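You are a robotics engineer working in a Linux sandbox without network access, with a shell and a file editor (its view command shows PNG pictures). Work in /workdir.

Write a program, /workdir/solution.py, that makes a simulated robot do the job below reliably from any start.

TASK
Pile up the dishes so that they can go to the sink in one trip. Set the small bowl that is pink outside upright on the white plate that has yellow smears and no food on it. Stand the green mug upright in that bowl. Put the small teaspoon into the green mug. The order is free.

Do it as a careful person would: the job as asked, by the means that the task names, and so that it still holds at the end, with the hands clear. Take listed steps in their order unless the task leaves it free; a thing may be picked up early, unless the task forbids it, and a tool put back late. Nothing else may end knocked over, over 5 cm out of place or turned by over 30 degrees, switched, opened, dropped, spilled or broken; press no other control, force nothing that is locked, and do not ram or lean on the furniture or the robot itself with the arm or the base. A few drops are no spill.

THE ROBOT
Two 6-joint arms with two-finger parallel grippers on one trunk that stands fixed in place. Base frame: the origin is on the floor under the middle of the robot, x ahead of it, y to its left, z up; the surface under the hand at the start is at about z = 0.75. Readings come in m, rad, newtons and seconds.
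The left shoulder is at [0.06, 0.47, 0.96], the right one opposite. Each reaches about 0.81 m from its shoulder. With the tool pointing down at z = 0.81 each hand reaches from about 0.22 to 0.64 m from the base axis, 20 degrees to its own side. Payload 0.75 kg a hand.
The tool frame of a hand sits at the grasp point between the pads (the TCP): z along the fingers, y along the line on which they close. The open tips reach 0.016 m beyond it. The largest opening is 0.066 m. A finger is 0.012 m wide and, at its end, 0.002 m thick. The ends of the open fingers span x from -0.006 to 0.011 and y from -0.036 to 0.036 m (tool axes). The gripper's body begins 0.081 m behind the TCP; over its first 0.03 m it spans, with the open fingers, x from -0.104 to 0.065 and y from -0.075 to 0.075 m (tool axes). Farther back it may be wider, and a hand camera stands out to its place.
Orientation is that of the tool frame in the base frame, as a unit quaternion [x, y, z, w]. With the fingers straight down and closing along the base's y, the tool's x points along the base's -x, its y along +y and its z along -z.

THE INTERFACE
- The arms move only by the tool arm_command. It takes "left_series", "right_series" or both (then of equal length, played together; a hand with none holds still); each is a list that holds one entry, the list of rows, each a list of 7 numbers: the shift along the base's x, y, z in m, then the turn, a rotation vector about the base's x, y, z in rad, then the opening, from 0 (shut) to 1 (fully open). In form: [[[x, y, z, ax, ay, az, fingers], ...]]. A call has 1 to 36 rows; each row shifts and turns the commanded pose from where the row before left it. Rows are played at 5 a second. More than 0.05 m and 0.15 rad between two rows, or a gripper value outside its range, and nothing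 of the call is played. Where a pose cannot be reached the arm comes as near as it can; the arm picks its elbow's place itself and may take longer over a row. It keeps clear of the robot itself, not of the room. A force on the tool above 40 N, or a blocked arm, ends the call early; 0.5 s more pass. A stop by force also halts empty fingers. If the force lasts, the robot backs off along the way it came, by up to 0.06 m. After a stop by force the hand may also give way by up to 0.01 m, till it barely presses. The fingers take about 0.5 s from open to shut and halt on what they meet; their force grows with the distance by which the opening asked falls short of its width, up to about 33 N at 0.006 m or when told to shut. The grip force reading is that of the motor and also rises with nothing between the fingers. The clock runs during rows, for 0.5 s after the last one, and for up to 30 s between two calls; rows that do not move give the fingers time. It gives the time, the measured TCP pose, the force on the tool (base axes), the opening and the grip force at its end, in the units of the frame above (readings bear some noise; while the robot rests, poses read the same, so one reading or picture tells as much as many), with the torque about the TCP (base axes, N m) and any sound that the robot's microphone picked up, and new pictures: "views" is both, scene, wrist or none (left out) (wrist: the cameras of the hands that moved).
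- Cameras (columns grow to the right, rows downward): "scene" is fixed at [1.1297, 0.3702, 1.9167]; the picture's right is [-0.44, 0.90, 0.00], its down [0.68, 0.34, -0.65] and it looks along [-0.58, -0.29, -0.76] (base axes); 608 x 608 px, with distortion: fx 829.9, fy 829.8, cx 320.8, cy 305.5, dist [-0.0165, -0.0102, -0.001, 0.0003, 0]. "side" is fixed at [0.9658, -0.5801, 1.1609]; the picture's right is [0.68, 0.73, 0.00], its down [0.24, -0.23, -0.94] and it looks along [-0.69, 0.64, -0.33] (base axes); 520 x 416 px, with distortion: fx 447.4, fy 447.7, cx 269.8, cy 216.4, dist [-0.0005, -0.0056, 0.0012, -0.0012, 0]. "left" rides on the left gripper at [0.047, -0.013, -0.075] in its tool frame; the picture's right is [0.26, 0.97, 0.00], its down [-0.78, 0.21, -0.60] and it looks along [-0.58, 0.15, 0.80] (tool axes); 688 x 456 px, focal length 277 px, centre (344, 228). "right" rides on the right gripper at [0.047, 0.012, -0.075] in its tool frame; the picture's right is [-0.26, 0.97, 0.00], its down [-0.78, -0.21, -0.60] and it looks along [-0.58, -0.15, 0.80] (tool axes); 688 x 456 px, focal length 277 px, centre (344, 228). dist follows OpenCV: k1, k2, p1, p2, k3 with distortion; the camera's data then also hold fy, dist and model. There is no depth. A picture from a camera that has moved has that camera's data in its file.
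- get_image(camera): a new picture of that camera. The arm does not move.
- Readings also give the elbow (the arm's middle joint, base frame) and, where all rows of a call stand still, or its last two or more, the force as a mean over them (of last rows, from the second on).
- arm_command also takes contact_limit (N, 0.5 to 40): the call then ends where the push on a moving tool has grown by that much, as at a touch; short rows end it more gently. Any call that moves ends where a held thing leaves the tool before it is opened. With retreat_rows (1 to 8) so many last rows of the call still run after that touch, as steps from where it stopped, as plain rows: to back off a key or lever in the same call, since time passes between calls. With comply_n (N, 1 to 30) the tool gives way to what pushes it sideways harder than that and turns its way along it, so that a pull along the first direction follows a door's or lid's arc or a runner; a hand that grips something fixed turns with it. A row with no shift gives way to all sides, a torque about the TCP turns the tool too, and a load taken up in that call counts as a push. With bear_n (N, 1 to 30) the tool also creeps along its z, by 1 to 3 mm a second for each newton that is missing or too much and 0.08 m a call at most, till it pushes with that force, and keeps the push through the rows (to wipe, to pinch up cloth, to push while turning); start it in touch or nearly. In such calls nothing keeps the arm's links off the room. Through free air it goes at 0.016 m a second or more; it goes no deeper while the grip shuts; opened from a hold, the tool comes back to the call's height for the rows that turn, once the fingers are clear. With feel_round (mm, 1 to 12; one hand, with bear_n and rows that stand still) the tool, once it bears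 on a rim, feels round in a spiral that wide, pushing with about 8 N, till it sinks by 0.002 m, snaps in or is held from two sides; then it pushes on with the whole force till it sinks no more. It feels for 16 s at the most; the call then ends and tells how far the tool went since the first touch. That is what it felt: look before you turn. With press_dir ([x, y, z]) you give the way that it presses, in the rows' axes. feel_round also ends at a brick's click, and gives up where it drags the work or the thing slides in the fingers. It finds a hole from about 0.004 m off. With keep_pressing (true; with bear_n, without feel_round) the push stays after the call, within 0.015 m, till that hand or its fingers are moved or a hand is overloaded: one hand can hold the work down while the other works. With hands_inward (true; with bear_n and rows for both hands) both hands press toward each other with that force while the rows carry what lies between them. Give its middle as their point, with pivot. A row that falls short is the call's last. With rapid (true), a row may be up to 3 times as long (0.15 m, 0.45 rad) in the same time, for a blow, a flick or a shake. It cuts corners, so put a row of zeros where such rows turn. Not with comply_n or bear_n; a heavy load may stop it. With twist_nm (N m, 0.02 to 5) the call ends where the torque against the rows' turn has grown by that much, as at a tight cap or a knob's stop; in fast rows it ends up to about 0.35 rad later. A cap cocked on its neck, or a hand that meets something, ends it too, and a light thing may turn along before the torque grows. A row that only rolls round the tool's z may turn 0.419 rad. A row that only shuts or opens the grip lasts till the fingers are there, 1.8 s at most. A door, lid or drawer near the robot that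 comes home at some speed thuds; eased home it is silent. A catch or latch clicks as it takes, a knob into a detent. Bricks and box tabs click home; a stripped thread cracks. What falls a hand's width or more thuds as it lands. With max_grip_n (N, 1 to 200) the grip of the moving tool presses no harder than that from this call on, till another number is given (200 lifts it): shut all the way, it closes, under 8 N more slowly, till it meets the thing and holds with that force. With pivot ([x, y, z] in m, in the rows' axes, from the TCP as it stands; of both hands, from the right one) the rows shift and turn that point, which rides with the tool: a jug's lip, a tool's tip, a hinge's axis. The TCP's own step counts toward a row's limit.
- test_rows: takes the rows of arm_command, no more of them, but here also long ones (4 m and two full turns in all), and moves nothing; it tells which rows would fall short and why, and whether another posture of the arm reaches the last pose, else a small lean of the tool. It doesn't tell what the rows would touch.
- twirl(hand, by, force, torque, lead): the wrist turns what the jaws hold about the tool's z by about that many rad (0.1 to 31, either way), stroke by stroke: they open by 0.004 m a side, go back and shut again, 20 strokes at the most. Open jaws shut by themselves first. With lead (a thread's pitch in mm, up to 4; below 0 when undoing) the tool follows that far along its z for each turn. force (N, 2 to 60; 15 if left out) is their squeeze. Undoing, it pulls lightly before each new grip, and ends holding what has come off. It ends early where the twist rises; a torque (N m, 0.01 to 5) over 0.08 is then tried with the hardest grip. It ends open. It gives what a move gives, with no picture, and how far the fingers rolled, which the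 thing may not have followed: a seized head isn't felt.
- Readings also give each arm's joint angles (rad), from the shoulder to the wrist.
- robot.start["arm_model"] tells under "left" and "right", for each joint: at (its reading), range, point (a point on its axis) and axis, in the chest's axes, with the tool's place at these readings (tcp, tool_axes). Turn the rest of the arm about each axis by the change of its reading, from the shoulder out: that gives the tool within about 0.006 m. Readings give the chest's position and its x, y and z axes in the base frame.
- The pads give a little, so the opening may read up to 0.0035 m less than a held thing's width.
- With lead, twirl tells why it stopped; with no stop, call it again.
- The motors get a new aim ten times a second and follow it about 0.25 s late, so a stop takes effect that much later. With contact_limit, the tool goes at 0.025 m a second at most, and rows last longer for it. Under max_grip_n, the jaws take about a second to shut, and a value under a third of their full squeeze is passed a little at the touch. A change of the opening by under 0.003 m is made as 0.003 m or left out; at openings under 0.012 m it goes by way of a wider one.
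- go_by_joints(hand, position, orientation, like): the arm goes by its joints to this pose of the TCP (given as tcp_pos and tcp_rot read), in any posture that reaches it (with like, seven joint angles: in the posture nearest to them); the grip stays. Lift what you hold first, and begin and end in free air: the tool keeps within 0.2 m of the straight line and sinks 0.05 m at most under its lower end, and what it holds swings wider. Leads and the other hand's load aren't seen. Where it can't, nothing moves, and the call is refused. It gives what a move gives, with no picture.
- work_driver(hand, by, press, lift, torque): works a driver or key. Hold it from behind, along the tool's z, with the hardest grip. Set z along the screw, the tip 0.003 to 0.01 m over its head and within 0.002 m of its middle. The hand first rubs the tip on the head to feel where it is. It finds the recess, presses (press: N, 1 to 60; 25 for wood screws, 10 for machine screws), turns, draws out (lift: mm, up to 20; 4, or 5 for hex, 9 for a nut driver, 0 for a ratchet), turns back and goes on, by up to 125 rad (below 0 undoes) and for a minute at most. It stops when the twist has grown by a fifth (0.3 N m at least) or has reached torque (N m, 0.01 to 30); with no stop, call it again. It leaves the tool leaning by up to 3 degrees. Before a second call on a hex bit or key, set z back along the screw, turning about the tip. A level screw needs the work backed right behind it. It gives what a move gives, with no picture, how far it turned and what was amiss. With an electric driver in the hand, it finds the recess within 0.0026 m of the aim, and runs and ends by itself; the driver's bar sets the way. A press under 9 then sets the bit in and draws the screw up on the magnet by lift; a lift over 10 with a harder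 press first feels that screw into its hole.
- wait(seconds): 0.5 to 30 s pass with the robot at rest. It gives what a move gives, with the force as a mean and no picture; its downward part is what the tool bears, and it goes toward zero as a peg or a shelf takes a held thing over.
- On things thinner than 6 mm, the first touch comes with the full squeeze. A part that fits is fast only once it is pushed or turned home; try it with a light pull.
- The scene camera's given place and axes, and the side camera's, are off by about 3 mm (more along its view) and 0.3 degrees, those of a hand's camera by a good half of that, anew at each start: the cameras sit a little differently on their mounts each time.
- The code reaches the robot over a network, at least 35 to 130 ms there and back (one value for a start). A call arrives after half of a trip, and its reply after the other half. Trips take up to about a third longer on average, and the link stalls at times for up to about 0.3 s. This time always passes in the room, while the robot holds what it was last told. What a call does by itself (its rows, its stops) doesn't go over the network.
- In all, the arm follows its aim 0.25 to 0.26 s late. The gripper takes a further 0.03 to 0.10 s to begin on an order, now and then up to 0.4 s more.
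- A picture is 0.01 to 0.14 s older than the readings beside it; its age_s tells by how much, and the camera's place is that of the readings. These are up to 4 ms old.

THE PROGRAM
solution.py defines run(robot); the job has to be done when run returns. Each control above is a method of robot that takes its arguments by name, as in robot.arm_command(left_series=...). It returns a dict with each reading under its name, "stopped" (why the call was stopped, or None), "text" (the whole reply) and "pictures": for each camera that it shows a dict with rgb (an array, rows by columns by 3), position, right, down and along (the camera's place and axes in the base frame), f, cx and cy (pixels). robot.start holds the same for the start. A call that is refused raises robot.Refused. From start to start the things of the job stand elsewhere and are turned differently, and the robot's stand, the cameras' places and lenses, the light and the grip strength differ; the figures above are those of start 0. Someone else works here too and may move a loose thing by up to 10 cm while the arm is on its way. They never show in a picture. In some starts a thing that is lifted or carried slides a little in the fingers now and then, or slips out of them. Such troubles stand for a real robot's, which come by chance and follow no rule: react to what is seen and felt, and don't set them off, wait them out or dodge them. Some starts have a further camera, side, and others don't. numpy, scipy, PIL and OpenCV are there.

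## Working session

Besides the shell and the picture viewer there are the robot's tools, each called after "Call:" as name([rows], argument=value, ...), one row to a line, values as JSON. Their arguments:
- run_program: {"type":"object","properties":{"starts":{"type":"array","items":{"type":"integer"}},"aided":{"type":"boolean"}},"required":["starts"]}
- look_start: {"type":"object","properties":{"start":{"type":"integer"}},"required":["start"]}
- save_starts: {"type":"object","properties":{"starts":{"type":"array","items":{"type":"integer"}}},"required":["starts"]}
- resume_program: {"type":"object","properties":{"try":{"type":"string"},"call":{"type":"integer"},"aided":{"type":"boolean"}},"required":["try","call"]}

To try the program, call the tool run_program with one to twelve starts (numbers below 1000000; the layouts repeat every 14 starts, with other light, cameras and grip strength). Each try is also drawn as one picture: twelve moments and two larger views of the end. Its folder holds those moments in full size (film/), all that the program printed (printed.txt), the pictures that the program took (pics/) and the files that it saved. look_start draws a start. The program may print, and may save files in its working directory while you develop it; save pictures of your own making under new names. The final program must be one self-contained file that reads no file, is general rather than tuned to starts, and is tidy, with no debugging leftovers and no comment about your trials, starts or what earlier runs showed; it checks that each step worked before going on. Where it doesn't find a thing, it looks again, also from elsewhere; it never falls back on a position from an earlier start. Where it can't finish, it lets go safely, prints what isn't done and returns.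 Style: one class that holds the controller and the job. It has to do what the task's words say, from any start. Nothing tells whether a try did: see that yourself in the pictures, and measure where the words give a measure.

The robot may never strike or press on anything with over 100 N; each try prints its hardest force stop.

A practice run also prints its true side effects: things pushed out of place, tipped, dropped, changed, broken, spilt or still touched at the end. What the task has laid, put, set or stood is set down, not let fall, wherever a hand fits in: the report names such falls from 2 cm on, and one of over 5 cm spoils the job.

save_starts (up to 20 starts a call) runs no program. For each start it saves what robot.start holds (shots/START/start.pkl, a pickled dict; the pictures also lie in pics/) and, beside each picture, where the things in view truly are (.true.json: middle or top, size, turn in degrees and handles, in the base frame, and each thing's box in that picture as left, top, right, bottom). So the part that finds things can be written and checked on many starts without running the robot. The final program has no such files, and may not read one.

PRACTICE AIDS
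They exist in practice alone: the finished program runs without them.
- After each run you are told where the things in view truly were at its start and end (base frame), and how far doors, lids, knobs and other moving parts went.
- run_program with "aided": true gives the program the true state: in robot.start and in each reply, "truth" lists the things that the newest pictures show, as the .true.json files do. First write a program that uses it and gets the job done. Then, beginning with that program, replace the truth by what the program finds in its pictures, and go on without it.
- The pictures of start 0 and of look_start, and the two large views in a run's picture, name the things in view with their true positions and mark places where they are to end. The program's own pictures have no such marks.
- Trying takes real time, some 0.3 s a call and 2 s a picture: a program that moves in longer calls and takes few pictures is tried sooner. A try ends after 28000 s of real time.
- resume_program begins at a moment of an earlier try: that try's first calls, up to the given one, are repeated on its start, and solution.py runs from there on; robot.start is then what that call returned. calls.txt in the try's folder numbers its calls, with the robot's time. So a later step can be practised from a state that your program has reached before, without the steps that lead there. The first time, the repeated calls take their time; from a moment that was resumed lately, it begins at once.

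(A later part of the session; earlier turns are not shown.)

```bash
cd /workdir && cat src/c_arms.py
```

```text
# ---------------------------------------------------------------------- arms

SHOULDER = {'left': np.array([0.06, 0.47, 0.96]), 'right': np.array([0.06, -0.47, 0.96])}
UPPER_ARM, FOREARM, HAND, FULL_GAP = np.array([0.0595, 0.0, 0.3]), 0.3, 0.2, 0.066
PARKED = np.array([0.0, -0.55, 1.95, 0.0, 1.74, 0.0])


def forward(hand, joints):
    """Tool poses from the angles of waist, shoulder, elbow, forearm, wrist and hand."""
    waist, shoulder, elbow, roll, wrist, spin = np.moveaxis(joints, -1, 0)
    forearm = about('z', waist) @ about('y', shoulder + elbow)
    tool = forearm @ about('z', roll) @ about('y', wrist) @ about('z', spin)
    return pose(SHOULDER[hand] + about('z', waist) @ about('y', shoulder) @ UPPER_ARM
                + FOREARM * forearm[..., 2] + HAND * tool[..., 2], tool)


def inverse(hand, tools):
    """Joint angles for tool poses, with the elbow up and the wrist bent down."""
    x, y, z = np.moveaxis(tools[..., :3, 3] - HAND * tools[..., :3, 2] - SHOULDER[hand], -1, 0)
    upper = np.linalg.norm(UPPER_ARM)
    span = np.clip(np.sqrt(x * x + y * y + z * z), 0.05, upper + FOREARM - 0.001)
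    waist, slope = np.arctan2(y, x), np.arctan2(np.hypot(x, y), z)
    shoulder = (slope - np.arccos((upper ** 2 + span ** 2 - FOREARM ** 2) / (2 * upper * span))
                - np.arctan2(UPPER_ARM[0], UPPER_ARM[2]))
    forearm = slope + np.arccos((FOREARM ** 2 + span ** 2 - upper ** 2) / (2 * FOREARM * span))
    rest = np.swapaxes(about('z', waist) @ about('y', forearm), -1, -2) @ tools[..., :3, :3]
    return np.stack([waist, shoulder, forearm - shoulder, np.arctan2(rest[..., 1, 2], rest[..., 0, 2]),
                     np.arccos(np.clip(rest[..., 2, 2], -1, 1)), np.arctan2(rest[..., 2, 1], -rest[..., 2, 0])], -1)


def wrist_reach(joints):
    """Level distance of the wrist from the shoulder."""
    shoulder, elbow = joints[..., 1], joints[..., 2]
    return UPPER_ARM[0] * np.cos(shoulder) + UPPER_ARM[2] * np.sin(shoulder) + FOREARM * np.sin(shoulder + elbow)


def strain(joints):
    """How near postures come to the arm's limits: 0 is easy, 1 is the most to be planned for."""
    waist, shoulder, elbow, roll, wrist, spin = np.moveaxis(joints, -1, 0)
    measures = ((np.abs(waist), 1.3, 1.7), (shoulder, 1.05, 1.18), (elbow, 0.8, 0.42), (np.abs(roll), 2.0, 2.7),
                (wrist, 0.6, 0.28), (wrist, 1.85, 2.05), (np.abs(spin), 2.3, 2.8), (wrist_reach(joints), 0.24, 0.17))
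    return np.max([(value - easy) / (most - easy) for value, easy, most in measures], 0).clip(0)


def stretch(joints):
    """0 for a bent arm, 1 and more for one so straight that it is clumsy and its friction reads as a large force."""
    return np.maximum(1.0 - joints[..., 2], 0.0) / 0.4


def lead(joints, sliding):
    """How far the motors' aim lies beyond the joints, against sag and against
    friction in the way (-1 to 1) in which each joint last slid."""
    reach = wrist_reach(joints)
    beyond = np.array([0.004, 0.002, 0.005, 0.003, 0.003, 0.003]) * sliding
    beyond[..., 1] += reach * (0.028 * sliding[..., 1] - 0.05)
    return beyond


def paced(hand, path, speed):
    """A joint path cut into steps of up to `speed` metres that begin and end gently."""
    steps = np.maximum(np.linalg.norm(np.diff(forward(hand, path)[:, :3, 3], axis=0), axis=1),
                       0.25 * np.abs(np.diff(path, axis=0)).max(1))
    way = np.r_[0.0, np.cumsum(steps * (1 + stretch(path[1:]) ** 2))]
    time = np.linspace(0, 1, int(1.5 * way[-1] / speed) + 3)
    return np.stack([np.interp(way[-1] * time ** 2 * (3 - 2 * time), way, joint) for joint in path.T], -1)


def straight(start, goal, count=12):
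    """Poses on the straight way from one pose to another."""
    change = np.r_[goal[:3, 3] - start[:3, 3], turn_between(start, goal)]
    return nudged(start, np.linspace(0, 1, count)[:, None] * change)


# ------------------------------------------------------------ room and grasps

# The hand as points of the tool frame: its body with camera and wrist, and its fingers.
BODY = np.r_[grid(np.linspace(-0.104, 0.065, 5), np.linspace(-0.075, 0.075, 5), [-0.081]),
             grid((-0.104, 0.075), (-0.075, 0.075), [-0.115]), grid([0.06], (-0.03, 0.03), [-0.062]),
             grid((-0.05, 0.05), (-0.05, 0.05), [-0.2])]
FINGERS = np.r_[grid((-0.007, 0.007), (-0.025, 0.025), [0.016]), grid((-0.013, 0.013), (-0.036, 0.036), [-0.02]),
                grid((-0.02, 0.02), (-0.05, 0.05), [-0.055])]
# Obstacles are upright cylinders: x, y, radius and height of the top.
TABLE_TOP = np.array([[0.0, 0.0, 9.0, TABLE]])
MAST = np.array([[0.0, 0.0, 0.07, 2.0]])
SUPPORT = {'bowl': 'plate', 'mug': 'bowl', 'spoon': 'mug'}
HOLDING_GAP = 0.001
OPEN_GAP = {'bowl': 0.05, 'mug': 0.042, 'spoon': 0.034}


def cylinders(name, frame):
    """A thing as obstacles."""
    if name == 'spoon':
        parts = np.array([[along, 0.0, 0.014, 0.012] for along in (-0.06, -0.03, 0.0, 0.03, 0.058)])
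    else:
        parts = np.array([[0.0, 0.0, ROUND[name].height, ROUND[name].radius]] + [[0.06, 0.0, 0.088, 0.018]] * (name == 'mug'))
    tops = placed(frame, parts[:, :3])
    return np.c_[tops[:, :2], parts[:, 3], tops[:, 2]]


def underside(name):
    """Points of a thing that meet an obstacle first."""
    if name == 'spoon':
        return spoon_points(SPOON[:, 0], (-1, 1))
    wall = wall_points(name, 14)[0].reshape(14, -1, 3)[:, ::3].reshape(-1, 3)
    return np.r_[wall, np.insert(HANDLE[3:], 1, 0.0, axis=1)] if name == 'mug' else wall


def gaps(points, obstacles):
    """How far points lie beside and above each obstacle."""
    beside = np.hypot(points[..., None, 0] - obstacles[:, 0], points[..., None, 1] - obstacles[:, 1]) - obstacles[:, 2]
    return beside, points[..., None, 2] - obstacles[:, 3]


def clearance(points, obstacles):
    return np.maximum(*gaps(points, obstacles)).min((-2, -1))


def rise_over(points, obstacles, margin):
    """How far each set of points has to rise to clear the obstacles by a margin."""
    beside, above = gaps(points, obstacles)
    return np.where(beside < margin, margin - above, 0.0).max((-2, -1)).clip(0)


def ramped(rises, positions, slope=1.5):
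    """Rises along a way, begun and ended early enough to be taken at a slope."""
    way = np.r_[0.0, np.cumsum(np.linalg.norm(np.diff(positions, axis=0), axis=1))]
    return (rises - slope * np.abs(way[:, None] - way)).max(1)


def grasps(name):
    """Ways to pinch a thing, as tool poses in its frame, and what each costs."""
    down = pose(rotation=about('y', np.pi))
    if name == 'spoon':
        along, roll, pitch, flip = grid((-0.052, -0.03, 0.005, 0.045), np.radians([-20, -10, 0, 10, 20]),
                                        np.radians(np.arange(-45, 46, 9)), (0.0, np.pi)).T
        tools = (pose(along[:, None] * (1, 0, 0) + 0.002 * UP, about('x', roll) @ about('y', pitch) @ about('z', flip))
                 @ down @ pose((0.0, 0.0, -0.016)))
        return tools, (pitch / 0.8) ** 2 + (roll / 0.2) ** 2 + 1.5 * (along < -0.04) + 4 * (along > 0.03)
    slants = np.radians([10, 20, 30, 35, 40, 45, 50, 54])
    side, pitch, flip = grid(circle(24) if name == 'bowl' else circle(24)[4:-3], np.r_[0, slants, -slants], (0.0, np.pi)).T
    # The more the fingers slant along the curved wall, the less deep they can lie flat on it.
    lean, deepest = (np.radians(20), 0.014) if name == 'bowl' else (0.0, 0.02)
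    depth = np.minimum(deepest, np.interp(np.degrees(np.abs(pitch)), (25, 40, 50, 55), (0.02, 0.013, 0.007, 0.005)))
    rim = pose((ROUND[name].radius - 0.002, 0.0, ROUND[name].height), about('y', lean) @ about('z', np.pi / 2))
    tools = pose(rotation=about('z', side)) @ rim @ pose(-depth[:, None] * UP, about('y', pitch) @ about('z', flip)) @ down
    return tools, (pitch / 0.7) ** 2 + (pitch / 0.7) ** 8


def raised(tools, distance):
    """Tool poses moved upward within the plane between the pads."""
    closing = tools[..., :3, 1]
    return shifted(tools, distance * unit(UP - closing * closing[..., 2:]))


def standing_off(tools):
    """Where the hand stands to look at what it is about to take or has let go."""
    return shifted(raised(tools, 0.03), -0.04 * tools[..., :3, 2])


def resting_poses(name, support):
    """The poses in which a thing may be left on or in its support."""
    turns = pose(support[:3, 3] + ROUND[SUPPORT[name]].floor * support[:3, 2], about('z', circle(24)))
    if name != 'spoon':
        # The mug's handle reaches over the bowl's rim, so the mug stands a little off the middle.
        return turns @ pose((-0.008 * (name == 'mug'), 0.0, 0.0))
    leans = np.radians([-18, 18])
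    head_down = pose(np.c_[0.01 * np.sign(leans), 0 * leans, 0 * leans], about('y', np.pi / 2 - leans))
    return (turns[:, None] @ head_down @ pose(-SPOON[-1] * (1, 0, 1))).reshape(-1, 4, 4)
```

```bash
cd /workdir && sed -n 1,300p src/d_job.py
```

```text
# ------------------------------------------------------------------- the job

class DishPiler:
    """Sees the dishes, moves the arms and does the job.

    A step that does not go as expected raises RuntimeError; the hand then lets
    go safely and the job goes on from a fresh look at the table.
    """

    def __init__(self, robot):
        self.robot = robot
        self.joints, self.gap = {}, {}
        self.take_readings(robot.start)
        self.sliding = {hand: np.zeros(6) for hand in HANDS}
        self.beyond = {hand: lead(self.joints[hand], self.sliding[hand]) for hand in HANDS}
        self.opening = {hand: 1.0 for hand in HANDS}
        # Where each tool truly is beside its reading, how sure that is, and in which posture it was found.
        self.error = {hand: np.r_[-0.006 * UP, 0.0, 0.0, 0.0] for hand in HANDS}
        self.doubt = {hand: np.diag(np.square([0.008] * 3 + [0.04] * 3)) for hand in HANDS}
        self.checked_at = dict(self.joints)
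        self.checks = {hand: [(self.joints[hand], self.error[hand], self.doubt[hand])] for hand in HANDS}
        self.casts = {}
        self.things = {}
        self.clutter = MAST
        self.handle_votes = np.zeros(72)
        self.held = None
        self.spoon_in = False

    # ---- motion

    def take_readings(self, reply):
        for hand, side in zip(HANDS, (-1, 1)):
            self.joints[hand] = np.array(reply[hand + '_joint angles'])[[0, 1, 3, 4, 5, 6]] * (side, 1, 1, side, 1, side)
            self.gap[hand] = reply[hand + '_finger_gap']

    def tool(self, hand):
        return nudged(forward(hand, self.joints[hand]), self.error[hand])

    def solve(self, hand, tools):
        return inverse(hand, nudged(tools, -self.error[hand]))

    def send(self, hand, moves):
        """Play rows. False if they were cut short by the friction of a stretched arm."""
        rows = np.c_[moves, np.full(len(moves), self.opening[hand])]
        for part in np.array_split(rows, (len(rows) + 35) // 36):
            reply = self.robot.arm_command(**{hand + '_series': [part.tolist()]})
            self.take_readings(reply)
            if reply['stopped']:
                self.beyond[hand] = np.zeros(6)
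                if 'force' in reply['stopped'] and stretch(self.joints[hand]) > 0:
                    return False
                raise RuntimeError(f'the {hand} arm was stopped: {reply["stopped"]}')
        return True

    def set_gap(self, hand, gap):
        self.opening[hand] = gap / FULL_GAP
        if not any(self.send(hand, np.zeros((2, 6))) for _ in range(3)):
            raise RuntimeError(f'the {hand} fingers are held up')

    def follow(self, hand, path, speed):
        """Go along a joint path, with the aim ahead of the joints by their sag and friction."""
        for _ in range(8):
            path = paced(hand, np.vstack([self.joints[hand], path]), speed)
            sliding = [self.sliding[hand]]
            for step in np.diff(path, axis=0):
                sliding.append(np.clip(sliding[-1] + step / 0.002, -1, 1))
            beyond = np.vstack([self.beyond[hand], lead(path, np.array(sliding))[1:]])
            self.sliding[hand], self.beyond[hand] = sliding[-1], beyond[-1]
            aims = forward(hand, path + beyond)
            moves = np.c_[np.diff(aims[:, :3, 3], axis=0), turn_between(aims[:-1], aims[1:])]
            pieces = np.maximum(np.linalg.norm(moves[:, :3], axis=1) / 0.048,
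                                np.linalg.norm(moves[:, 3:], axis=1) / 0.145).astype(int) + 1
            if self.send(hand, np.repeat(moves / pieces[:, None], pieces, axis=0)):
                return
            path = path[np.linalg.norm(path[:-1] - self.joints[hand], axis=1).argmin() + 1:]
        raise RuntimeError(f'the {hand} arm is held up')

    def settle(self, hand, goal, tolerance=0.003):
        tolerance += 0.003 * stretch(self.joints[hand])
        for _ in range(3):
            tool = self.tool(hand)
            if max(np.linalg.norm(goal[:3, 3] - tool[:3, 3]), 0.12 * np.linalg.norm(turn_between(tool, goal))) < tolerance:
                return
            errors = self.solve(hand, goal) - self.joints[hand]
            self.follow(hand, self.joints[hand] + errors * (np.abs(errors) > 0.002), 0.015)

    def smooth(self, path):
        return strain(path).max() < 1.25 and np.abs(np.diff(path, axis=0)).max() < 0.6

    def glide(self, hand, goal, speed=0.015, tolerance=0.003):
        """Move the tool along a straight line."""
        path = self.solve(hand, straight(self.tool(hand), goal))
        if not self.smooth(path):
            raise RuntimeError(f'the {hand} arm cannot go straight there')
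        self.follow(hand, path, speed)
        self.settle(hand, goal, tolerance)

    def travel(self, hand, goal):
        """Swing to a posture, raised by the shoulder over all that stands on the table."""
        path = np.linspace(self.joints[hand], goal, 40)
        points = np.r_[BODY, FINGERS]
        obstacles = np.r_[self.obstacles()[1:], TABLE_TOP]
        if self.held:
            points = np.r_[points, placed(self.held.pose, underside(self.held.name))]
        else:
            obstacles[-1, 3] += 0.1
        tools = forward(hand, path)
        far = (np.linalg.norm(tools[:, :3, 3] - tools[[0, -1], None, :3, 3], axis=-1).max(1) > 0.05).any()
        lifted = path.copy()
        for _ in range(4 * far):
            tools = nudged(forward(hand, lifted), self.error[hand])
            rises = ramped(rise_over(placed(tools, points), obstacles, 0.04), tools[:, :3, 3])
            lifted[:, 1] -= rises / np.maximum(np.linalg.norm((tools[:, :3, 3] - SHOULDER[hand])[:, :2], axis=1), 0.3)
        self.follow(hand, np.vstack([lifted, goal]), 0.02 if self.held else 0.04)

    def swing(self, hand, goal):
        """Travel to a tool pose, going by the check of the hand that was made in the most similar posture."""
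        joints = self.solve(hand, goal)
        self.checked_at[hand], self.error[hand], self.doubt[hand] = min(
            self.checks[hand][1:] or self.checks[hand], key=lambda check: np.linalg.norm(check[0] - joints))
        self.travel(hand, self.solve(hand, goal))

    def park(self, hand):
        if np.abs(self.joints[hand] - PARKED).max() > 0.1:
            self.travel(hand, PARKED)

    def land(self, hand, expected, beyond):
        """Lower the tool in short steps till it is borne, or is `beyond` the height at which it should be."""
        heights = [self.tool(hand)[2, 3]]
        while heights[-1] > expected - beyond:
            self.follow(hand, self.solve(hand, shifted(self.tool(hand), -0.004 * UP)), 0.01)
            heights.append(self.tool(hand)[2, 3])
            steps = 2 if heights[-1] < expected + 0.007 else 4
            if len(heights) > steps and heights[-1 - steps] - heights[-1] < 0.0015 * steps:
                break
        return heights[-1] - expected

    # ---- seeing

    def snap(self, camera):
        view = make_view(self.robot.get_image(camera=camera)['pictures'][camera], self.casts.get(camera))
        self.casts[camera] = view.cast
        return view

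    def standing(self):
        """The round things that are not in the hand, uppermost first."""
        return {name: self.things[name] for name in ('mug', 'bowl', 'plate')
                if name in self.things and not (self.held and self.held.name == name)}

    def stacked(self, name):
        support = self.standing().get(SUPPORT.get(name))
        return support is not None and name in self.things and apart(self.things[name], support) < 0.05

    def uncovered(self, view, name):
        """A view without what stands or is held in front of a round thing."""
        order = ['mug', 'bowl', 'plate']
        if self.held and self.held.name in order:
            order.insert(0, order.pop(order.index(self.held.name)))
        return behind(view, {other: self.things[other] for other in order[:order.index(name)] if other in self.things})

    def freedom(self, name, spread):
        """Spreads of a standing thing's pose; a mug in the bowl may lean."""
        if name == 'mug' and self.stacked(name):
            return np.array([spread, spread, 0.002, 0.08, 0.08, 1e-5])
        return np.array([spread, spread, 1e-5, 1e-5, 1e-5, 1e-5])

    def relocate(self, view, name, area, least):
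        """Search an area for a round thing and note its place; False if it does not show there."""
        view = self.uncovered(view, name)
        found = [frame for frame, score in find_round(view, name, area) if score > least]
        if name == 'plate' and not self.stacked('bowl'):
            found = [frame for frame in found for yellow, food in [plate_marks(view, frame)] if yellow > 0.02 and food < 0.1]
        if not found:
            return False
        known = self.things.get(name)
        if name == 'mug' and known is not None and apart(known, found[0]) < 0.01:
            found[0][:3, :3] = about('z', yaw_of(known))
        elif name == 'mug':
            self.handle_votes[:] = 0.0
        self.things[name] = found[0]
        return True

    def rest_on_support(self, view, name):
        """Slide a thing along the line of sight to the height of what it stands on, and fit it there."""
        frame = self.things[name]
        height = TABLE
        if self.stacked(name):
            height = self.things[SUPPORT[name]][2, 3] + ROUND[SUPPORT[name]].floor
        sight = view.camera[:3, 3] - frame[:3, 3]
        frame = shifted(frame, sight * (height - frame[2, 3]) / sight[2])
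        self.things[name] = refined(self.uncovered(view, name), name, frame, self.freedom(name, 0.01))[0]

    def note_handle(self, view):
        """Turn the mug's frame toward where the views so far show its handle."""
        mug = self.things['mug']
        mug = mug @ pose(rotation=about('z', -yaw_of(mug)))
        self.handle_votes += handle_evidence(view, mug)
        votes = sum(np.roll(self.handle_votes, step) for step in (-1, 0, 0, 1))
        self.things['mug'] = mug @ pose(rotation=about('z', circle(72)[votes.argmax()]))

    def survey(self):
        """Find everything on the table with both arms out of the way."""
        for hand in HANDS:
            self.park(hand)
        view = self.snap('scene')
        for name in ('mug', 'bowl', 'plate'):
            known = self.things.get(name)
            if known is not None and self.relocate(view, name, around(known, 0.04), 0.15):
                continue
            if not self.relocate(view, name, WORK_AREA, 0.2):
                self.things.pop(name, None)
        for name in reversed(self.standing()):
            self.rest_on_support(view, name)
        if 'mug' in self.things:
            self.note_handle(view)

        free = behind(view, self.standing(), 4)
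        plates = [frame for frame, score in find_round(free, 'plate', WORK_AREA) if score > 0.2]
        free = behind(free, {'plate': frame for frame in plates}, 5)
        cups = [frame for frame, score in find_round(free, 'cup', WORK_AREA) if score > 0.4]
        self.clutter = np.array([MAST[0]] + [[*frame[:2, 3], radius, TABLE + height] for frames, radius, height in (
            (plates, 0.1, 0.045), (cups, 0.05, 0.1), (find_jugs(view), 0.1, 0.24)) for frame in frames])
        spoon, score = find_spoon(free, SPOON_AREA)
        self.things.pop('spoon', None)
        if score > 0.5:
            self.things['spoon'] = spoon
        return view

    def look(self, hand):
        """Fit the hand's true pose, what it holds and what stands around to the scene
        picture and the hand's own. Gives, for each camera, the round things it bears out."""
        scene, wrist = self.snap('scene'), self.snap(hand)
        read = forward(hand, self.joints[hand])
        mount = np.linalg.inv(read) @ wrist.camera
        moved = np.abs(self.joints[hand] - self.checked_at[hand]).max()
        doubt = self.doubt[hand] + np.diag(np.square([min(0.001 + 0.006 * moved, 0.006)] * 3
                                                     + [min(0.01 + 0.03 * moved, 0.035)] * 3))
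        error, held = self.error[hand], self.held if self.held and self.held.name in ROUND else None
        wrist.camera = nudged(read, error) @ mount

        background = wrist
        if held:
            in_hand = np.diag(np.square([0.004, 0.002, 0.004, 0.08, 0.08, 0.05]))
            slide = searched(lambda x, slack: evidence(wrist, held.name, nudged(np.eye(4), x) @ held.pose, slack, mount),
                             np.zeros(6), in_hand)
            self.things[held.name] = nudged(read, error) @ nudged(np.eye(4), slide) @ held.pose
            background = behind(wrist, {held.name: self.things[held.name]}, 4)

        for name, frame in self.standing().items():
            if not shows(self.uncovered(scene, name), name, frame) and self.relocate(scene, name, around(frame, 0.13), 0.3):
                self.rest_on_support(scene, name)
        standing = self.standing()

        def agreement(errors, slack):
            cameras = nudged(read, errors) @ mount
            return sum(evidence(background, name, np.broadcast_to(frame, cameras.shape), slack, cameras)
                       for name, frame in standing.items())

        found = searched(agreement, error, doubt)
        wrist.camera = nudged(read, found) @ mount
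        names = list(standing) + ([held.name] if held else [])
        if held:
            self.things[held.name] = nudged(read, found) @ nudged(np.eye(4), slide) @ held.pose

        def sightings():
            views = [(camera, name, self.uncovered(view, name)) for camera, view in (('scene', scene), (hand, wrist)) for name in names]
            return [(camera, name, view) for camera, name, view in views if shows(view, name, self.things[name], slack=4)]

        seen = sightings()

        def state(x):
            tool = nudged(read, error + x[:6])
            frames = {name: nudged(frame, x[6 + 6 * i:12 + 6 * i]) for i, (name, frame) in enumerate(standing.items())}
            if held:
                frames[held.name] = tool @ nudged(np.eye(4), x[-6:]) @ held.pose
            return frames, {'scene': scene.camera, hand: tool @ mount}

        def drawn(x):
            frames, cameras = state(x)
            return [(view, name, frames[name], cameras[camera]) for camera, name, view in seen]

        priors = [doubt] + [np.diag(self.freedom(name, 0.003) ** 2) for name in standing] + ([in_hand] if held else [])
        x = np.r_[found - error, np.zeros(6 * len(standing)), slide if held else []]
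        if seen:
            x, covariance = fit_outlines(drawn, x, np.linalg.inv(block_diag(*priors)), (5, 4, 3, 2, 2))
            frames, cameras = state(x)
            self.things.update(frames)
            if any(camera == hand and name in standing for camera, name, _ in seen):
                self.checks[hand].append((self.joints[hand], error + x[:6], covariance[:6, :6]))
            self.checked_at[hand], self.error[hand], self.doubt[hand] = self.joints[hand], error + x[:6], covariance[:6, :6]
            if held:
                held.pose = nudged(np.eye(4), x[-6:]) @ held.pose
        wrist.camera = self.tool(hand) @ mount
        seen = sightings()
        if 'mug' in standing and (hand, 'mug') in [sighting[:2] for sighting in seen]:
            self.note_handle(wrist)
        return SimpleNamespace(scene=scene, wrist=wrist, in_scene={name for camera, name, _ in seen if camera == 'scene'},
                               in_wrist={name for camera, name, _ in seen if camera == hand})
```

```bash
cd /workdir && sed -n 301,600p src/d_job.py
```

```text
    # ---- planning

    def obstacles(self, *leave_out):
        leave_out += (self.held.name,) if self.held else ()
        return np.concatenate([self.clutter] + [cylinders(name, frame) for name, frame in self.things.items()
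                                                if name not in leave_out])

    def hold_costs(self, hand, name, frames, holds, most=1.0):
        """What it costs to hold a thing at each of these poses in each of these ways; inf where it can't be."""
        tools = frames[:, None] @ holds
        rise = 0.1 * (frames[:, None, 2, 0] < -0.5) + 0.06 + 0.03 * (name == 'mug')
        stages = np.stack([tools, standing_off(tools), shifted(tools, rise[..., None] * UP)])
        joints = self.solve(hand, stages)
        strains = strain(joints).max(0)
        usable = (strains < most) & (np.ptp(joints, axis=0).max(-1) < 1.0)
        if name == 'spoon':
            usable &= (frames[:, None, 2, 0] > -0.5) | (placed(holds, 0.016 * UP[None])[:, 0, 0] < -0.008)
        costs = np.full(usable.shape, np.inf)
        tools = tools[usable]
        support = (SUPPORT[name],) if name != 'mug' else ()
        room = np.minimum(clearance(placed(tools, BODY), np.r_[self.obstacles(name), TABLE_TOP]),
                          clearance(placed(tools, FINGERS), self.obstacles(name, *support)) + 0.008)
        effort = 1.5 * strains ** 2 + 5 * stretch(joints).max(0) ** 2
        costs[usable] = np.where(room > 0.012, effort[usable] + 3 * np.clip((0.04 - room) / 0.028, 0, 1) ** 2, np.inf)
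        return costs, joints[0]

    def route(self, hand, name, hold, start, goal):
        """The joint path on which an upright thing is carried over the others to above its goal, or None."""
        swing = (yaw_of(goal @ np.linalg.inv(start)) + np.pi) % (2 * np.pi) - np.pi
        share = np.linspace(0, 1, 30)
        points = np.r_[underside(name), placed(hold, BODY)]
        for angle in (swing, swing - 2 * np.pi * np.sign(swing)):
            frames = pose(start[:3, 3] + share[:, None] * (goal[:3, 3] - start[:3, 3]),
                          about('z', angle * (share - 1) + yaw_of(goal)))
            rises = rise_over(placed(frames, points), np.r_[self.obstacles(name), TABLE_TOP], 0.022)
            path = self.solve(hand, shifted(frames, ramped(rises, frames[:, :3, 3])[:, None] * UP) @ hold)
            if self.smooth(path):
                return path
        return None

    def cheapest(self, name, pick, put, goals):
        """The cheapest pair of a grasp and a goal between which the thing can be carried."""
        holds, options = grasps(name)[0], []
        for hand in HANDS:
            (first, start), (second, end) = pick[hand], put[hand]
            total = first + second + 0.08 * np.square(end - start)[..., 3:].sum(-1)
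            for flat in np.argsort(total, axis=None)[:60]:
                options.append((total.flat[flat], hand, *np.unravel_index(flat, total.shape)))
        for cost, hand, goal, hold in sorted(option for option in options if option[0] < np.inf):
            if name == 'spoon' or self.route(hand, name, holds[hold], self.things[name], goals[goal]) is not None:
                return SimpleNamespace(cost=cost, hand=hand, hold=holds[hold], goal=goals[goal], direct=True)
        return SimpleNamespace(cost=np.inf)

    def free_spots(self, name):
        """Poses on the bare table amid the dishes at which a thing can be left for another grasp."""
        spots = on_level(((0.32, 0.6), (-0.3, 0.25)), 0.04)
        spots = spots[clearance(spots[:, None, :3, 3] - UP, self.obstacles(name)) > 0.095]
        return (spots[:, None] @ pose(rotation=about('z', circle(24 if name == 'spoon' else 4)))).reshape(-1, 4, 4)

    def plan(self, name):
        """Which hand takes a thing how, and where it goes: to its support, or first to a free spot."""
        holds, risks = grasps(name)
        goals = resting_poses(name, self.things[SUPPORT[name]])
        pick = {hand: self.hold_costs(hand, name, self.things[name][None], holds) for hand in HANDS}
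        put = {hand: self.hold_costs(hand, name, goals, holds) for hand in HANDS}
        best = self.cheapest(name, {hand: (costs + risks, joints) for hand, (costs, joints) in pick.items()}, put, goals)
        spots = self.free_spots(name)
        if best.cost > 4.0 and len(spots):
            stop = {hand: self.hold_costs(hand, name, spots, holds) for hand in HANDS}
            onward = np.min([(stop[hand][0] + risks + put[hand][0].min(0)).min(1) for hand in HANDS], 0)
            onward += 3.0 + 3.0 * apart(spots, self.things[name])
            relay = self.cheapest(name, {hand: (costs + 0.5 * risks, joints) for hand, (costs, joints) in pick.items()},
                                  {hand: (costs + onward[:, None], joints) for hand, (costs, joints) in stop.items()}, spots)
            relay.direct = False
            best = min(best, relay, key=lambda option: option.cost)
        if best.cost == np.inf:
            raise RuntimeError(f'no hand can bring the {name} to the {SUPPORT[name]}')
        return best

    # ---- handling

    def approach(self, name):
        """Bring a hand before a thing, following the thing if it has been moved."""
        for _ in range(4):
            plan, planned = self.plan(name), self.things[name]
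            for hand in HANDS:
                if hand != plan.hand:
                    self.park(hand)
            if name == 'spoon' and plan.direct:
                # Shut fingers will hide the mug, so the hand is checked against it now.
                self.opening[plan.hand] = 1.0
                self.swing(plan.hand, shifted(plan.goal @ plan.hold, 0.13 * UP))
                self.look(plan.hand)
            self.opening[plan.hand] = OPEN_GAP[name] / FULL_GAP
            self.swing(plan.hand, shifted(standing_off(planned @ plan.hold), 0.015 * UP))
            for _ in range(3):
                self.sight(plan.hand, name)
                if apart(self.things[name], planned) > 0.03 or np.linalg.norm(turn_between(self.things[name], planned)) > 0.3:
                    break
                stand, tool = standing_off(self.things[name] @ plan.hold), self.tool(plan.hand)
                if apart(stand, tool) < 0.01 and np.linalg.norm(turn_between(stand, tool)) < 0.06:
                    return plan
                self.glide(plan.hand, stand, tolerance=0.006)
        raise RuntimeError(f'the {name} does not stay in its place')

    def sight(self, hand, name):
        """Make sure of a thing's place, as the hand's own camera sees it."""
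        seen = self.look(hand)
        if name == 'spoon':
            spoon, score = matched_spoon(behind(seen.wrist, self.standing(), 4), self.things[name])
            if score > 0.15:
                self.things[name] = spoon
                return
        if name not in seen.in_wrist | seen.in_scene:
            raise RuntimeError(f'the {name} is not where it was')

    def reach(self, name, plan):
        """Bring the open fingers round a thing. For the spoon they feel for the table."""
        hand = plan.hand
        for _ in range(3):
            grasp = self.things[name] @ plan.hold
            if name == 'spoon':
                self.glide(hand, raised(grasp, 0.02), tolerance=0.004)
                self.error[hand] = self.error[hand] - np.r_[UP, 0, 0, 0] * (self.land(hand, grasp[2, 3], 0.02) + 0.001)
            else:
                self.glide(hand, raised(grasp, 0.04), tolerance=0.005)
                self.glide(hand, grasp, 0.01)
            self.sight(hand, name)
            tool = self.tool(hand)
            miss = (self.things[name] @ plan.hold - tool)[:3, 3]
            if np.linalg.norm(miss) < 0.012 and abs(miss @ tool[:3, 1]) < 0.007:
                return
            self.glide(hand, raised(tool, 0.025 if name == 'spoon' else 0.045), tolerance=0.02)
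            if np.linalg.norm(miss) > 0.04:
                break
        raise RuntimeError(f'the fingers do not get round the {name}')

    def pick(self, name, plan):
        hand = plan.hand
        self.reach(name, plan)
        self.set_gap(hand, 0.0)
        if self.gap[hand] < HOLDING_GAP:
            raise RuntimeError(f'the fingers missed the {name}')
        tool = self.tool(hand)
        in_hand = np.linalg.inv(tool) @ self.things[name]
        in_hand[1, 3] -= (in_hand @ plan.hold)[1, 3]
        self.held = SimpleNamespace(hand=hand, name=name, pose=in_hand, origin=self.things[name])
        self.glide(hand, shifted(tool, 0.025 * UP), 0.01, 0.01)
        self.check_hold()

    def check_hold(self):
        """Look at the held thing, which may have slid in the fingers."""
        hand, name = self.held.hand, self.held.name
        if self.gap[hand] < HOLDING_GAP:
            raise RuntimeError(f'the {name} has slipped out of the fingers')
        seen = self.look(hand)
        self.things[name] = self.tool(hand) @ self.held.pose
        return seen

    def carry(self, goals, height):
        """Bring the held thing to a height above the best of these poses, and give that pose's index."""
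        hand, name, hold = self.held.hand, self.held.name, np.linalg.inv(self.held.pose)
        costs, joints = self.hold_costs(hand, name, goals, hold[None], 1.15)
        costs = costs[:, 0] + 0.3 * np.square(joints[:, 0] - self.joints[hand])[:, 3:].sum(1)
        for best in [index for index in np.argsort(costs) if costs[index] < np.inf]:
            above = shifted(goals[best], height * UP)
            if name == 'spoon':
                self.swing(hand, above @ hold)
            elif (path := self.route(hand, name, hold, self.things[name], above)) is not None:
                self.follow(hand, path, 0.02)
            else:
                continue
            self.settle(hand, above @ hold)
            return best
        raise RuntimeError(f'the {name} cannot be carried to its place')

    def deliver(self, spot=None):
        """Carry the held thing to its support, or else to a spot on the table, and set it down."""
        hand, name = self.held.hand, self.held.name
        support = SUPPORT[name] if spot is None else None

        def goals():
            return resting_poses(name, self.things[support]) if support else spot[None]

        hover = ROUND[support].height - ROUND[support].floor + 0.025 if support else 0.025
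        best = self.carry(goals(), hover + 0.04 * (support == 'mug'))
        for _ in range(4):
            seen = self.check_hold()
            if support and support not in seen.in_scene | seen.in_wrist:
                raise RuntimeError(f'the {support} is not where it was')
            goal = goals()[best]
            if apart(self.things[name], goal) > 0.02:
                best = self.carry(goals(), hover)
            elif apart(self.things[name], goal) > 0.006 or self.things[name][2, 3] > goal[2, 3] + hover + 0.02:
                self.glide(hand, shifted(goal, hover * UP) @ np.linalg.inv(self.held.pose))
            else:
                break
        else:
            raise RuntimeError(f'the {name} does not come to rest above its place')
        self.glide(hand, shifted(goal, 0.022 * UP) @ np.linalg.inv(self.held.pose), 0.012)
        self.check_hold()
        if apart(goals()[best], goal) > 0.015:
            raise RuntimeError(f'the {support} has moved')
        goal = goals()[best] @ np.linalg.inv(self.held.pose)
        self.glide(hand, shifted(goal, 0.01 * UP), 0.008)
        self.land(hand, goal[2, 3], 0.0)
        self.let_go(hand)
        self.spoon_in = support == 'mug'

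    def let_go(self, hand):
        if self.held:
            self.things[self.held.name] = self.tool(hand) @ self.held.pose
        self.held = None
        self.set_gap(hand, max(0.03, self.opening[hand] * FULL_GAP))
        self.glide(hand, raised(self.tool(hand), 0.05), 0.012, 0.02)

    def back_off(self):
        """After a trouble: put down what is still held, and draw the hand away."""
        for hand in HANDS:
            if np.abs(self.joints[hand] - PARKED).max() < 0.1:
                continue
            with suppress(RuntimeError, self.robot.Refused):
                self.send(hand, np.zeros((2, 6)))
                if self.held and self.gap[hand] > HOLDING_GAP:
                    self.glide(hand, shifted(self.tool(hand), 0.03 * UP), tolerance=0.02)
                    self.check_hold()
                    self.deliver(self.held.origin)
                    continue
            with suppress(RuntimeError, self.robot.Refused):
                if self.held and self.gap[hand] > HOLDING_GAP:
                    tool = self.tool(hand)
                    lowest = placed(tool @ self.held.pose, underside(self.held.name))[:, 2].min()
                    self.land(hand, tool[2, 3] - lowest + TABLE, 0.0)
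            with suppress(RuntimeError, self.robot.Refused):
                self.let_go(hand)

    # ---- the steps

    def vantage(self, target, distance):
        """Bring a hand's camera to where it looks down on a point, and give that hand."""
        options = []
        for hand in HANDS:
            outward_way = np.arctan2(*(target - SHOULDER[hand])[1::-1])
            tools = (pose(target, about('z', outward_way) @ about('y', np.pi - np.radians(np.arange(-10, 41, 5))))
                     @ pose((0.0, 0.0, -distance)))
            joints = self.solve(hand, tools)
            costs = strain(joints) + 0.5 * (1 + tools[:, 2, 2])
            options.append((costs.min(), hand, joints[costs.argmin()]))
        _, hand, joints = min(options, key=lambda option: option[0])
        self.opening[hand] = 1.0
        self.travel(hand, joints)
        return hand

    def sits(self, name):
        """Whether the bowl or the mug stands upright amid its support."""
        return (self.stacked(name) and apart(self.things[name], self.things[SUPPORT[name]]) < 0.022
                and tilt_of(self.things[name]) < 12)

    def next_thing(self):
        for name in ('plate', 'bowl', 'mug'):
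            if name not in self.things:
                raise RuntimeError(f'the {name} was not found')
        for name in ('bowl', 'mug'):
            if not self.sits(name):
                return name
        if self.spoon_in:
            self.look(self.vantage(self.things['mug'][:3, 3] + 0.09 * UP, 0.13))
            return None
        if 'spoon' not in self.things:
            raise RuntimeError('the spoon was not found')
        return 'spoon'

    def run(self):
        for _ in range(10):
            try:
                self.survey()
                name = self.next_thing()
                if name is None:
                    break
                plan = self.approach(name)
                self.pick(name, plan)
                self.deliver(None if plan.direct else plan.goal)
            except (RuntimeError, self.robot.Refused) as trouble:
                print('Trouble:', trouble)
                self.back_off()
        for hand in HANDS:
            self.park(hand)


def run(robot):
    DishPiler(robot).run()
```

```bash
cd /workdir && cat src/z_dev.py edit.py show.sh dev_log.py dev_view.py dev_s2.py; ls; ls runs 2>/dev/null | tail -30
```

```text
# ---- dev tail
import copy as _copy, pickle as _pickle, traceback as _tb, time as _time
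np.set_printoptions(precision=3, suppress=True, linewidth=200)
_NM = {'curry plate': 'plate', 'small bowl': 'bowl', 'mug': 'mug', 'teaspoon': 'spoon'}


class _Spy:
    def __init__(s, robot):
        s.r = robot; s.start = robot.start; s.Refused = robot.Refused; s.n = 0; s.log = []; s.truth = {}; s.inhand = None; s.last = robot.start
        s.keep('start', {}, robot.start)

    def keep(s, name, kw, rep):
        small = {k: v for k, v in rep.items() if k != 'pictures'}
        small['pictures'] = {c: {k: v for k, v in p.items() if k != 'rgb'} for c, p in (rep.get('pictures') or {}).items()}
        s.log.append((s.n, name, kw, small)); s.last = rep if "clock" in rep else s.last
        T = rep.get('truth')
        if isinstance(T, dict): T = T.get('things')
        for t in T or []:
            if t['name'] in _NM and not (t['name'] == 'mug' and abs(t['yaw'] - 110) < 0.2 and t['centre'][0] > 0.6): s.truth[_NM[t['name']]] = t
        if rep.get('stopped'): print(s.n, 'STOPPED', rep['stopped'][:70])
        job = getattr(s, 'job', None) if 'job' in vars(s) else None
        if job and job.held and 'clock' in rep and job.held.name in s.truth:
            h, t = job.held.hand, s.truth[job.held.name]
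            job.take_readings(rep); tool = job.tool(h)
            c = (np.array(t['centre']) - tool[:3, 3]) @ tool[:3, :3] * 1000
            now = np.r_[c, job.gap[h] * 4000]
            if s.inhand is None or s.inhand[0] is not job.held: s.inhand = (job.held, now)
            if np.abs(now - s.inhand[1]).max() > 7: print(s.n, 'SLIDE', job.held.name, np.round(now - s.inhand[1])[:3], 'g%.4f T%d z%.3f' % (job.gap[h], t['tilt'], t['centre'][2]))
            s.inhand = (job.held, now)

    def __getattr__(s, name):
        def call(**kw):
            s.n += 1
            rep = getattr(s.r, name)(**kw); s.keep(name, kw, rep); return rep
        return call


class _Dev(DishPiler):
    snaps = []

    def state(self):
        return _copy.deepcopy({k: v for k, v in vars(self).items() if k not in ('robot', 'plan')})

    def show(self, tag):
        out = []
        for n, f in self.things.items():
            t = self.robot.truth.get(n)
            held = self.held and self.held.name == n
            if held or tag == 'SURVEY' or n == getattr(self, 'now', None):
                s = '%s%s (%.3f %.3f %.3f t%.0f)' % (n[0], '*' if held else '', *f[:3, 3], tilt_of(f))
                if t:
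                    c = placed(f, np.array([{'plate': (0, 0, .014), 'bowl': (0, 0, .031), 'mug': (.019, 0, .0475), 'spoon': (0, 0, .007)}[n]]))[0]
                    s += '[%.0f %.0f %.0f T%d]' % (*(1000 * (c - t['centre'])), t['tilt'])
                out.append(s)
        print(self.robot.n, '%.0fs' % self.robot.last['clock'], tag, ' '.join(out))

    def look(self, hand):
        before, n = self.state(), self.robot.n
        seen = super().look(hand)
        if self.held: self.things[self.held.name] = self.tool(hand) @ self.held.pose
        self.snaps.append(('look', hand, n, before, self.state(), dict(self.robot.truth)))
        self.show('look %s S:%s W:%s e%s r%s g%.4f' % (hand[0], ''.join(sorted(x[0] for x in seen.in_scene)), ''.join(sorted(x[0] for x in seen.in_wrist)),
                  np.round(self.error[hand][:3] * 1000).astype(int).tolist(), np.round(np.degrees(self.error[hand][3:]), 1).tolist(), self.gap[hand]))
        return seen

    def survey(self):
        for hand in HANDS:
            self.park(hand)
        before, n = self.state(), self.robot.n
        out = super().survey()
        self.snaps.append(('survey', None, n, before, self.state(), dict(self.robot.truth)))
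        self.show('SURVEY')
        return out

    def plan(self, name):
        p = super().plan(name); self.now = name
        print('PLAN', name, p.hand, '%.2f' % p.cost, 'direct' if p.direct else 'relay', 'elbow %.2f' % self.solve(p.hand, self.things[name] @ p.hold)[2], 'tilt %.0f %.0f' % (180 - tilt_of(self.things[name] @ p.hold), 180 - tilt_of(p.goal @ p.hold)))
        return p

    def land(self, hand, expected, beyond):
        n = self.robot.n
        out = super().land(hand, expected, beyond)
        print(self.robot.n, 'land', np.round([1000 * (e[3][hand + '_tcp_pos'][2] + self.error[hand][2] - expected) for e in self.robot.log if e[0] >= n], 1))
        return out

    def settle(self, hand, goal, tolerance=0.003):
        n = self.robot.n; e0 = np.linalg.norm(goal[:3, 3] - self.tool(hand)[:3, 3])
        super().settle(hand, goal, tolerance)
        self.snaps.append(('settle', e0, self.robot.n - n, np.linalg.norm(goal[:3, 3] - self.tool(hand)[:3, 3]), tolerance))


_Job = _Dev


def run(robot):
    spy = _Spy(robot); t0 = _time.time()
    try:
        spy.job = _Job(spy); spy.job.run()
    except Exception:
        print(_tb.format_exc()[-900:])
    print(' ' * 2000, 'TRUTH', {k: (v['centre'], v['tilt']) for k, v in spy.truth.items()})
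    print('END calls', spy.n, 'clock', spy.last['clock'], 'cpu %.0f' % _time.process_time())
    _pickle.dump((spy.log, _Dev.snaps), open('log.pkl', 'wb'))
def sub(f,a,b):
    f='/workdir/src/'+{'a':'a_head.py','b':'b_vision.py','c':'c_arms.py','d':'d_job.py','z':'z_dev.py'}[f]
    s=open(f).read(); assert s.count(a)==1,(a,s.count(a)); open(f,'w').write(s.replace(a,b))
def cut(f,a,b,new):
    f='/workdir/src/'+{'a':'a_head.py','b':'b_vision.py','c':'c_arms.py','d':'d_job.py','z':'z_dev.py'}[f]
    s=open(f).read(); assert s.count(a)==1,(a,s.count(a)); i=s.index(a); k=s.index(b,i) if b else len(s); open(f,'w').write(s[:i]+new+s[k:])
#!/bin/sh
# show.sh RUN FROM WIDTH : compact printed log
f=$(ls -d /workdir/runs/$1*|head -1)/printed.txt
tail -n +${2:-1} $f | grep -v '^    ' | sed -E 's/ p \([^)]*\)(\[[^]]*\])?//; s/0\.([0-9]{3})/.\1/g; s/ e\[[^]]*\] r\[[^]]*\]//; s/ look//' | cut -c1-${3:-150}
from dev_lib import *
R=glob.glob(f'/workdir/runs/{sys.argv[1]}*')[0]; log,snaps=pickle.load(open(R+'/log.pkl','rb'))
a,b=int(sys.argv[2]),int(sys.argv[3])
for n,name,kw,rep in log:
    if a<=n<=b and name!='get_image' and 'clock' in rep:
        h='left' if 'left_series' in kw else 'right'
        q=np.array(rep[h+'_joint angles'])[[0,1,3,4,5,6]]
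        rows=np.array(kw[h+'_series'][0]) if h+'_series' in kw else np.zeros((1,7))
        print(n,h[0],len(rows),'d',np.round(rows[:,:3].sum(0)*1000).astype(int),'q',np.round(q,2),'p',np.round(rep[h+'_tcp_pos'],3),'F',np.round(rep[h+'_contact_force']).astype(int),'g%.4f'%rep[h+'_finger_gap'],(rep['stopped'] or '')[:18])
from dev_lib import *
from PIL import Image
import copy
class Run:
    def __init__(s,tag):
        s.dir=glob.glob(f'/workdir/runs/{tag}*')[0]; s.log,s.snaps=pickle.load(open(s.dir+'/log.pkl','rb'))
        s.files={}; 
        nums={c:sorted(glob.glob(f'{s.dir}/pics/*_{c}.png')) for c in ('scene','left','right','side')}
        for n,name,kw,rep in s.log:
            for c in rep['pictures']: s.files[n,c]=nums[c].pop(0)
        s.looks=[x for x in s.snaps if x[0] in('look','survey')]
    def pic(s,n,c):
        rep=[e for e in s.log if e[0]==n][0][3]
        return dict(rep['pictures'][c],rgb=np.array(Image.open(s.files[n,c]).convert('RGB')))
    def pics(s,snap):
        kind,hand,n=snap[:3]
        if n==0: return {c:s.pic(0,c) for c in ('scene','left','right')}
        out={}
        for (k,c) in sorted(s.files):
            if k>n and k<=n+2 and c not in out: out[c]=s.pic(k,c)
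        return out
    def find(s,n): return min(s.looks,key=lambda x:abs(x[2]+(2 if x[0]=='look' else 1)-n))
    def job(s,state):
        j=DishPiler.__new__(DishPiler); vars(j).update(copy.deepcopy(state)); j.park=lambda h:None; return j
def draw(v,rgb,things,camera=None,scale=1):
    camera=v.camera if camera is None else camera
    im=cv2.resize(np.ascontiguousarray(rgb[:,:,::-1]),None,fx=scale,fy=scale,interpolation=cv2.INTER_CUBIC)
    for n,f in things.items():
        if n=='spoon': P=spoon_points(SPOON[:,0],(-1,1))
        else:
            P=outline(v,n,f,camera,40)[0]
            if n=='mug': P=np.r_[P,np.insert(HANDLE,1,0.0,axis=1)]
        for u in project(v,placed(f,P),camera):
            if abs(u).max()<3000: cv2.circle(im,tuple(int(round(a)) for a in (u+0.5)*scale-0.5),1,(255,255,0),-1)
    return im
def panel(R,snap,state=None,gain=1.0):
    kind,hand,n,before,after,truth=snap; st=state or after; P=R.pics(snap); j=R.job(st)
    v=make_view(P['scene']); im=draw(v,P['scene']['rgb'],j.things,scale=1.5)
    c=project(v,(j.tool(hand)[:3,3] if hand else j.things.get('plate',pose((0.4,0,0.8)))[:3,3]+(0.08,0,0.03))[None])[0]*1.5
    a=cv2.getRectSubPix(im,(342,342),(float(c[0]),float(c[1])))
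    if hand:
        w=make_view(P[hand]); cam=j.tool(hand)@np.linalg.inv(forward(hand,j.joints[hand]))@w.camera
        b=draw(w,P[hand]['rgb'],j.things,cam,0.75)
    else: b=cv2.resize(P['scene']['rgb'][133:,:,::-1],(516,342))
    out=np.hstack([a,b]); out=np.clip(out*gain,0,255).astype(np.uint8); cv2.putText(out,str(n+(2 if hand else 1)),(4,18),0,0.6,(0,255,255),2); return out
def sheet(ims,cols,path='viz/a.png'):
    while len(ims)%cols: ims.append(np.zeros_like(ims[0]))
    cv2.imwrite(path,np.vstack([np.hstack(ims[i:i+cols]) for i in range(0,len(ims),cols)]))
if __name__=='__main__':
    R=Run(sys.argv[1]); sheet([panel(R,R.find(int(n)),gain=1.25) for n in sys.argv[2:]],2)
from dev_view import *
def cases(tags,held=False):
    for t in tags:
        R=Run(t); now=None
        for s in R.looks:
            kind,hand,n,before,after,truth=s
            if kind!='look' or 'spoon' not in before['things']: continue
            isheld=before['held'] is not None and before['held'].name=='spoon'
            if held!=isheld or (not held and (before['held'] or abs(before['gap'][hand]-0.037)>0.0045 or apart(before['things']['spoon'],forward(hand,before['joints'][hand]))>0.1 or apart(before['things']['mug'],before['things']['bowl'])>0.05)): continue
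            P=R.pics(s); j=R.job(before); j.beyond=None
            w=make_view(P[hand],after['casts'][hand]); w.camera=j.tool(hand)@np.linalg.inv(forward(hand,j.joints[hand]))@w.camera
            w.rgb=P[hand]['rgb']
            yield t,n+2,j,hand,w,truth
if __name__=='__main__':
    ims=[]
    for t,n,j,hand,w,truth in cases(['009_start5','012_start1','012_start2','012_start4','012_start6','012_start7']):
        z=j.tool(hand)[2,3]
        if z<0.8 or 180-tilt_of(j.tool(hand))>22 or len(ims)>=12: continue
        f,sc=matched_spoon(w,j.things['spoon'])
        g=grid(np.arange(-0.03,0.03,0.0002),np.arange(-0.09,0.09,0.0002)); pts=np.c_[g[:,1],g[:,0],np.interp(g[:,1],SPOON[:,0],SPOON[:,2])]
        px=project(w,placed(f,pts)).astype(np.float32).reshape(300,900,2)
        im=cv2.remap(np.ascontiguousarray(w.rgb[:,:,::-1]),px[...,0],px[...,1],cv2.INTER_CUBIC)[40:260].copy()
        for p in spoon_points(np.arange(-0.07,0.0701,0.005),(-1,1)): cv2.circle(im,(int((p[0]+0.09)/0.0002),int((p[1]+0.03)/0.0002)-40),1,(255,255,0),-1)
        cv2.putText(im,'%s %d T%d'%(t,n,truth['spoon']['tilt']),(4,18),0,0.6,(0,255,255),1); ims.append(im)
    sheet(ims,2); print(truth['spoon'])
build.sh
dev_e1.py
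dev_kin.py
dev_lib.py
dev_log.py
dev_p1.py
dev_p2.py
dev_p3.py
dev_p4.py
dev_p5.py
dev_p6.py
dev_p7.py
dev_plan.py
dev_q1.py
dev_s1.py
dev_s2.py
dev_show.py
dev_t1.py
dev_t2.py
dev_truth.py
dev_view.py
dev_vis.py
edit.py
pics
runs
shots
show.sh
solution.py
src
start0
viz
002_start0
003_start1
003_start17
003_start3
006_start10
007_start10
008_start10
009_start10
009_start5
010_start0
010_start2
010_start4
010_start8
011_start11
011_start9
012_start0
012_start1
012_start2
012_start3
012_start4
012_start6
012_start7
012_start8
```

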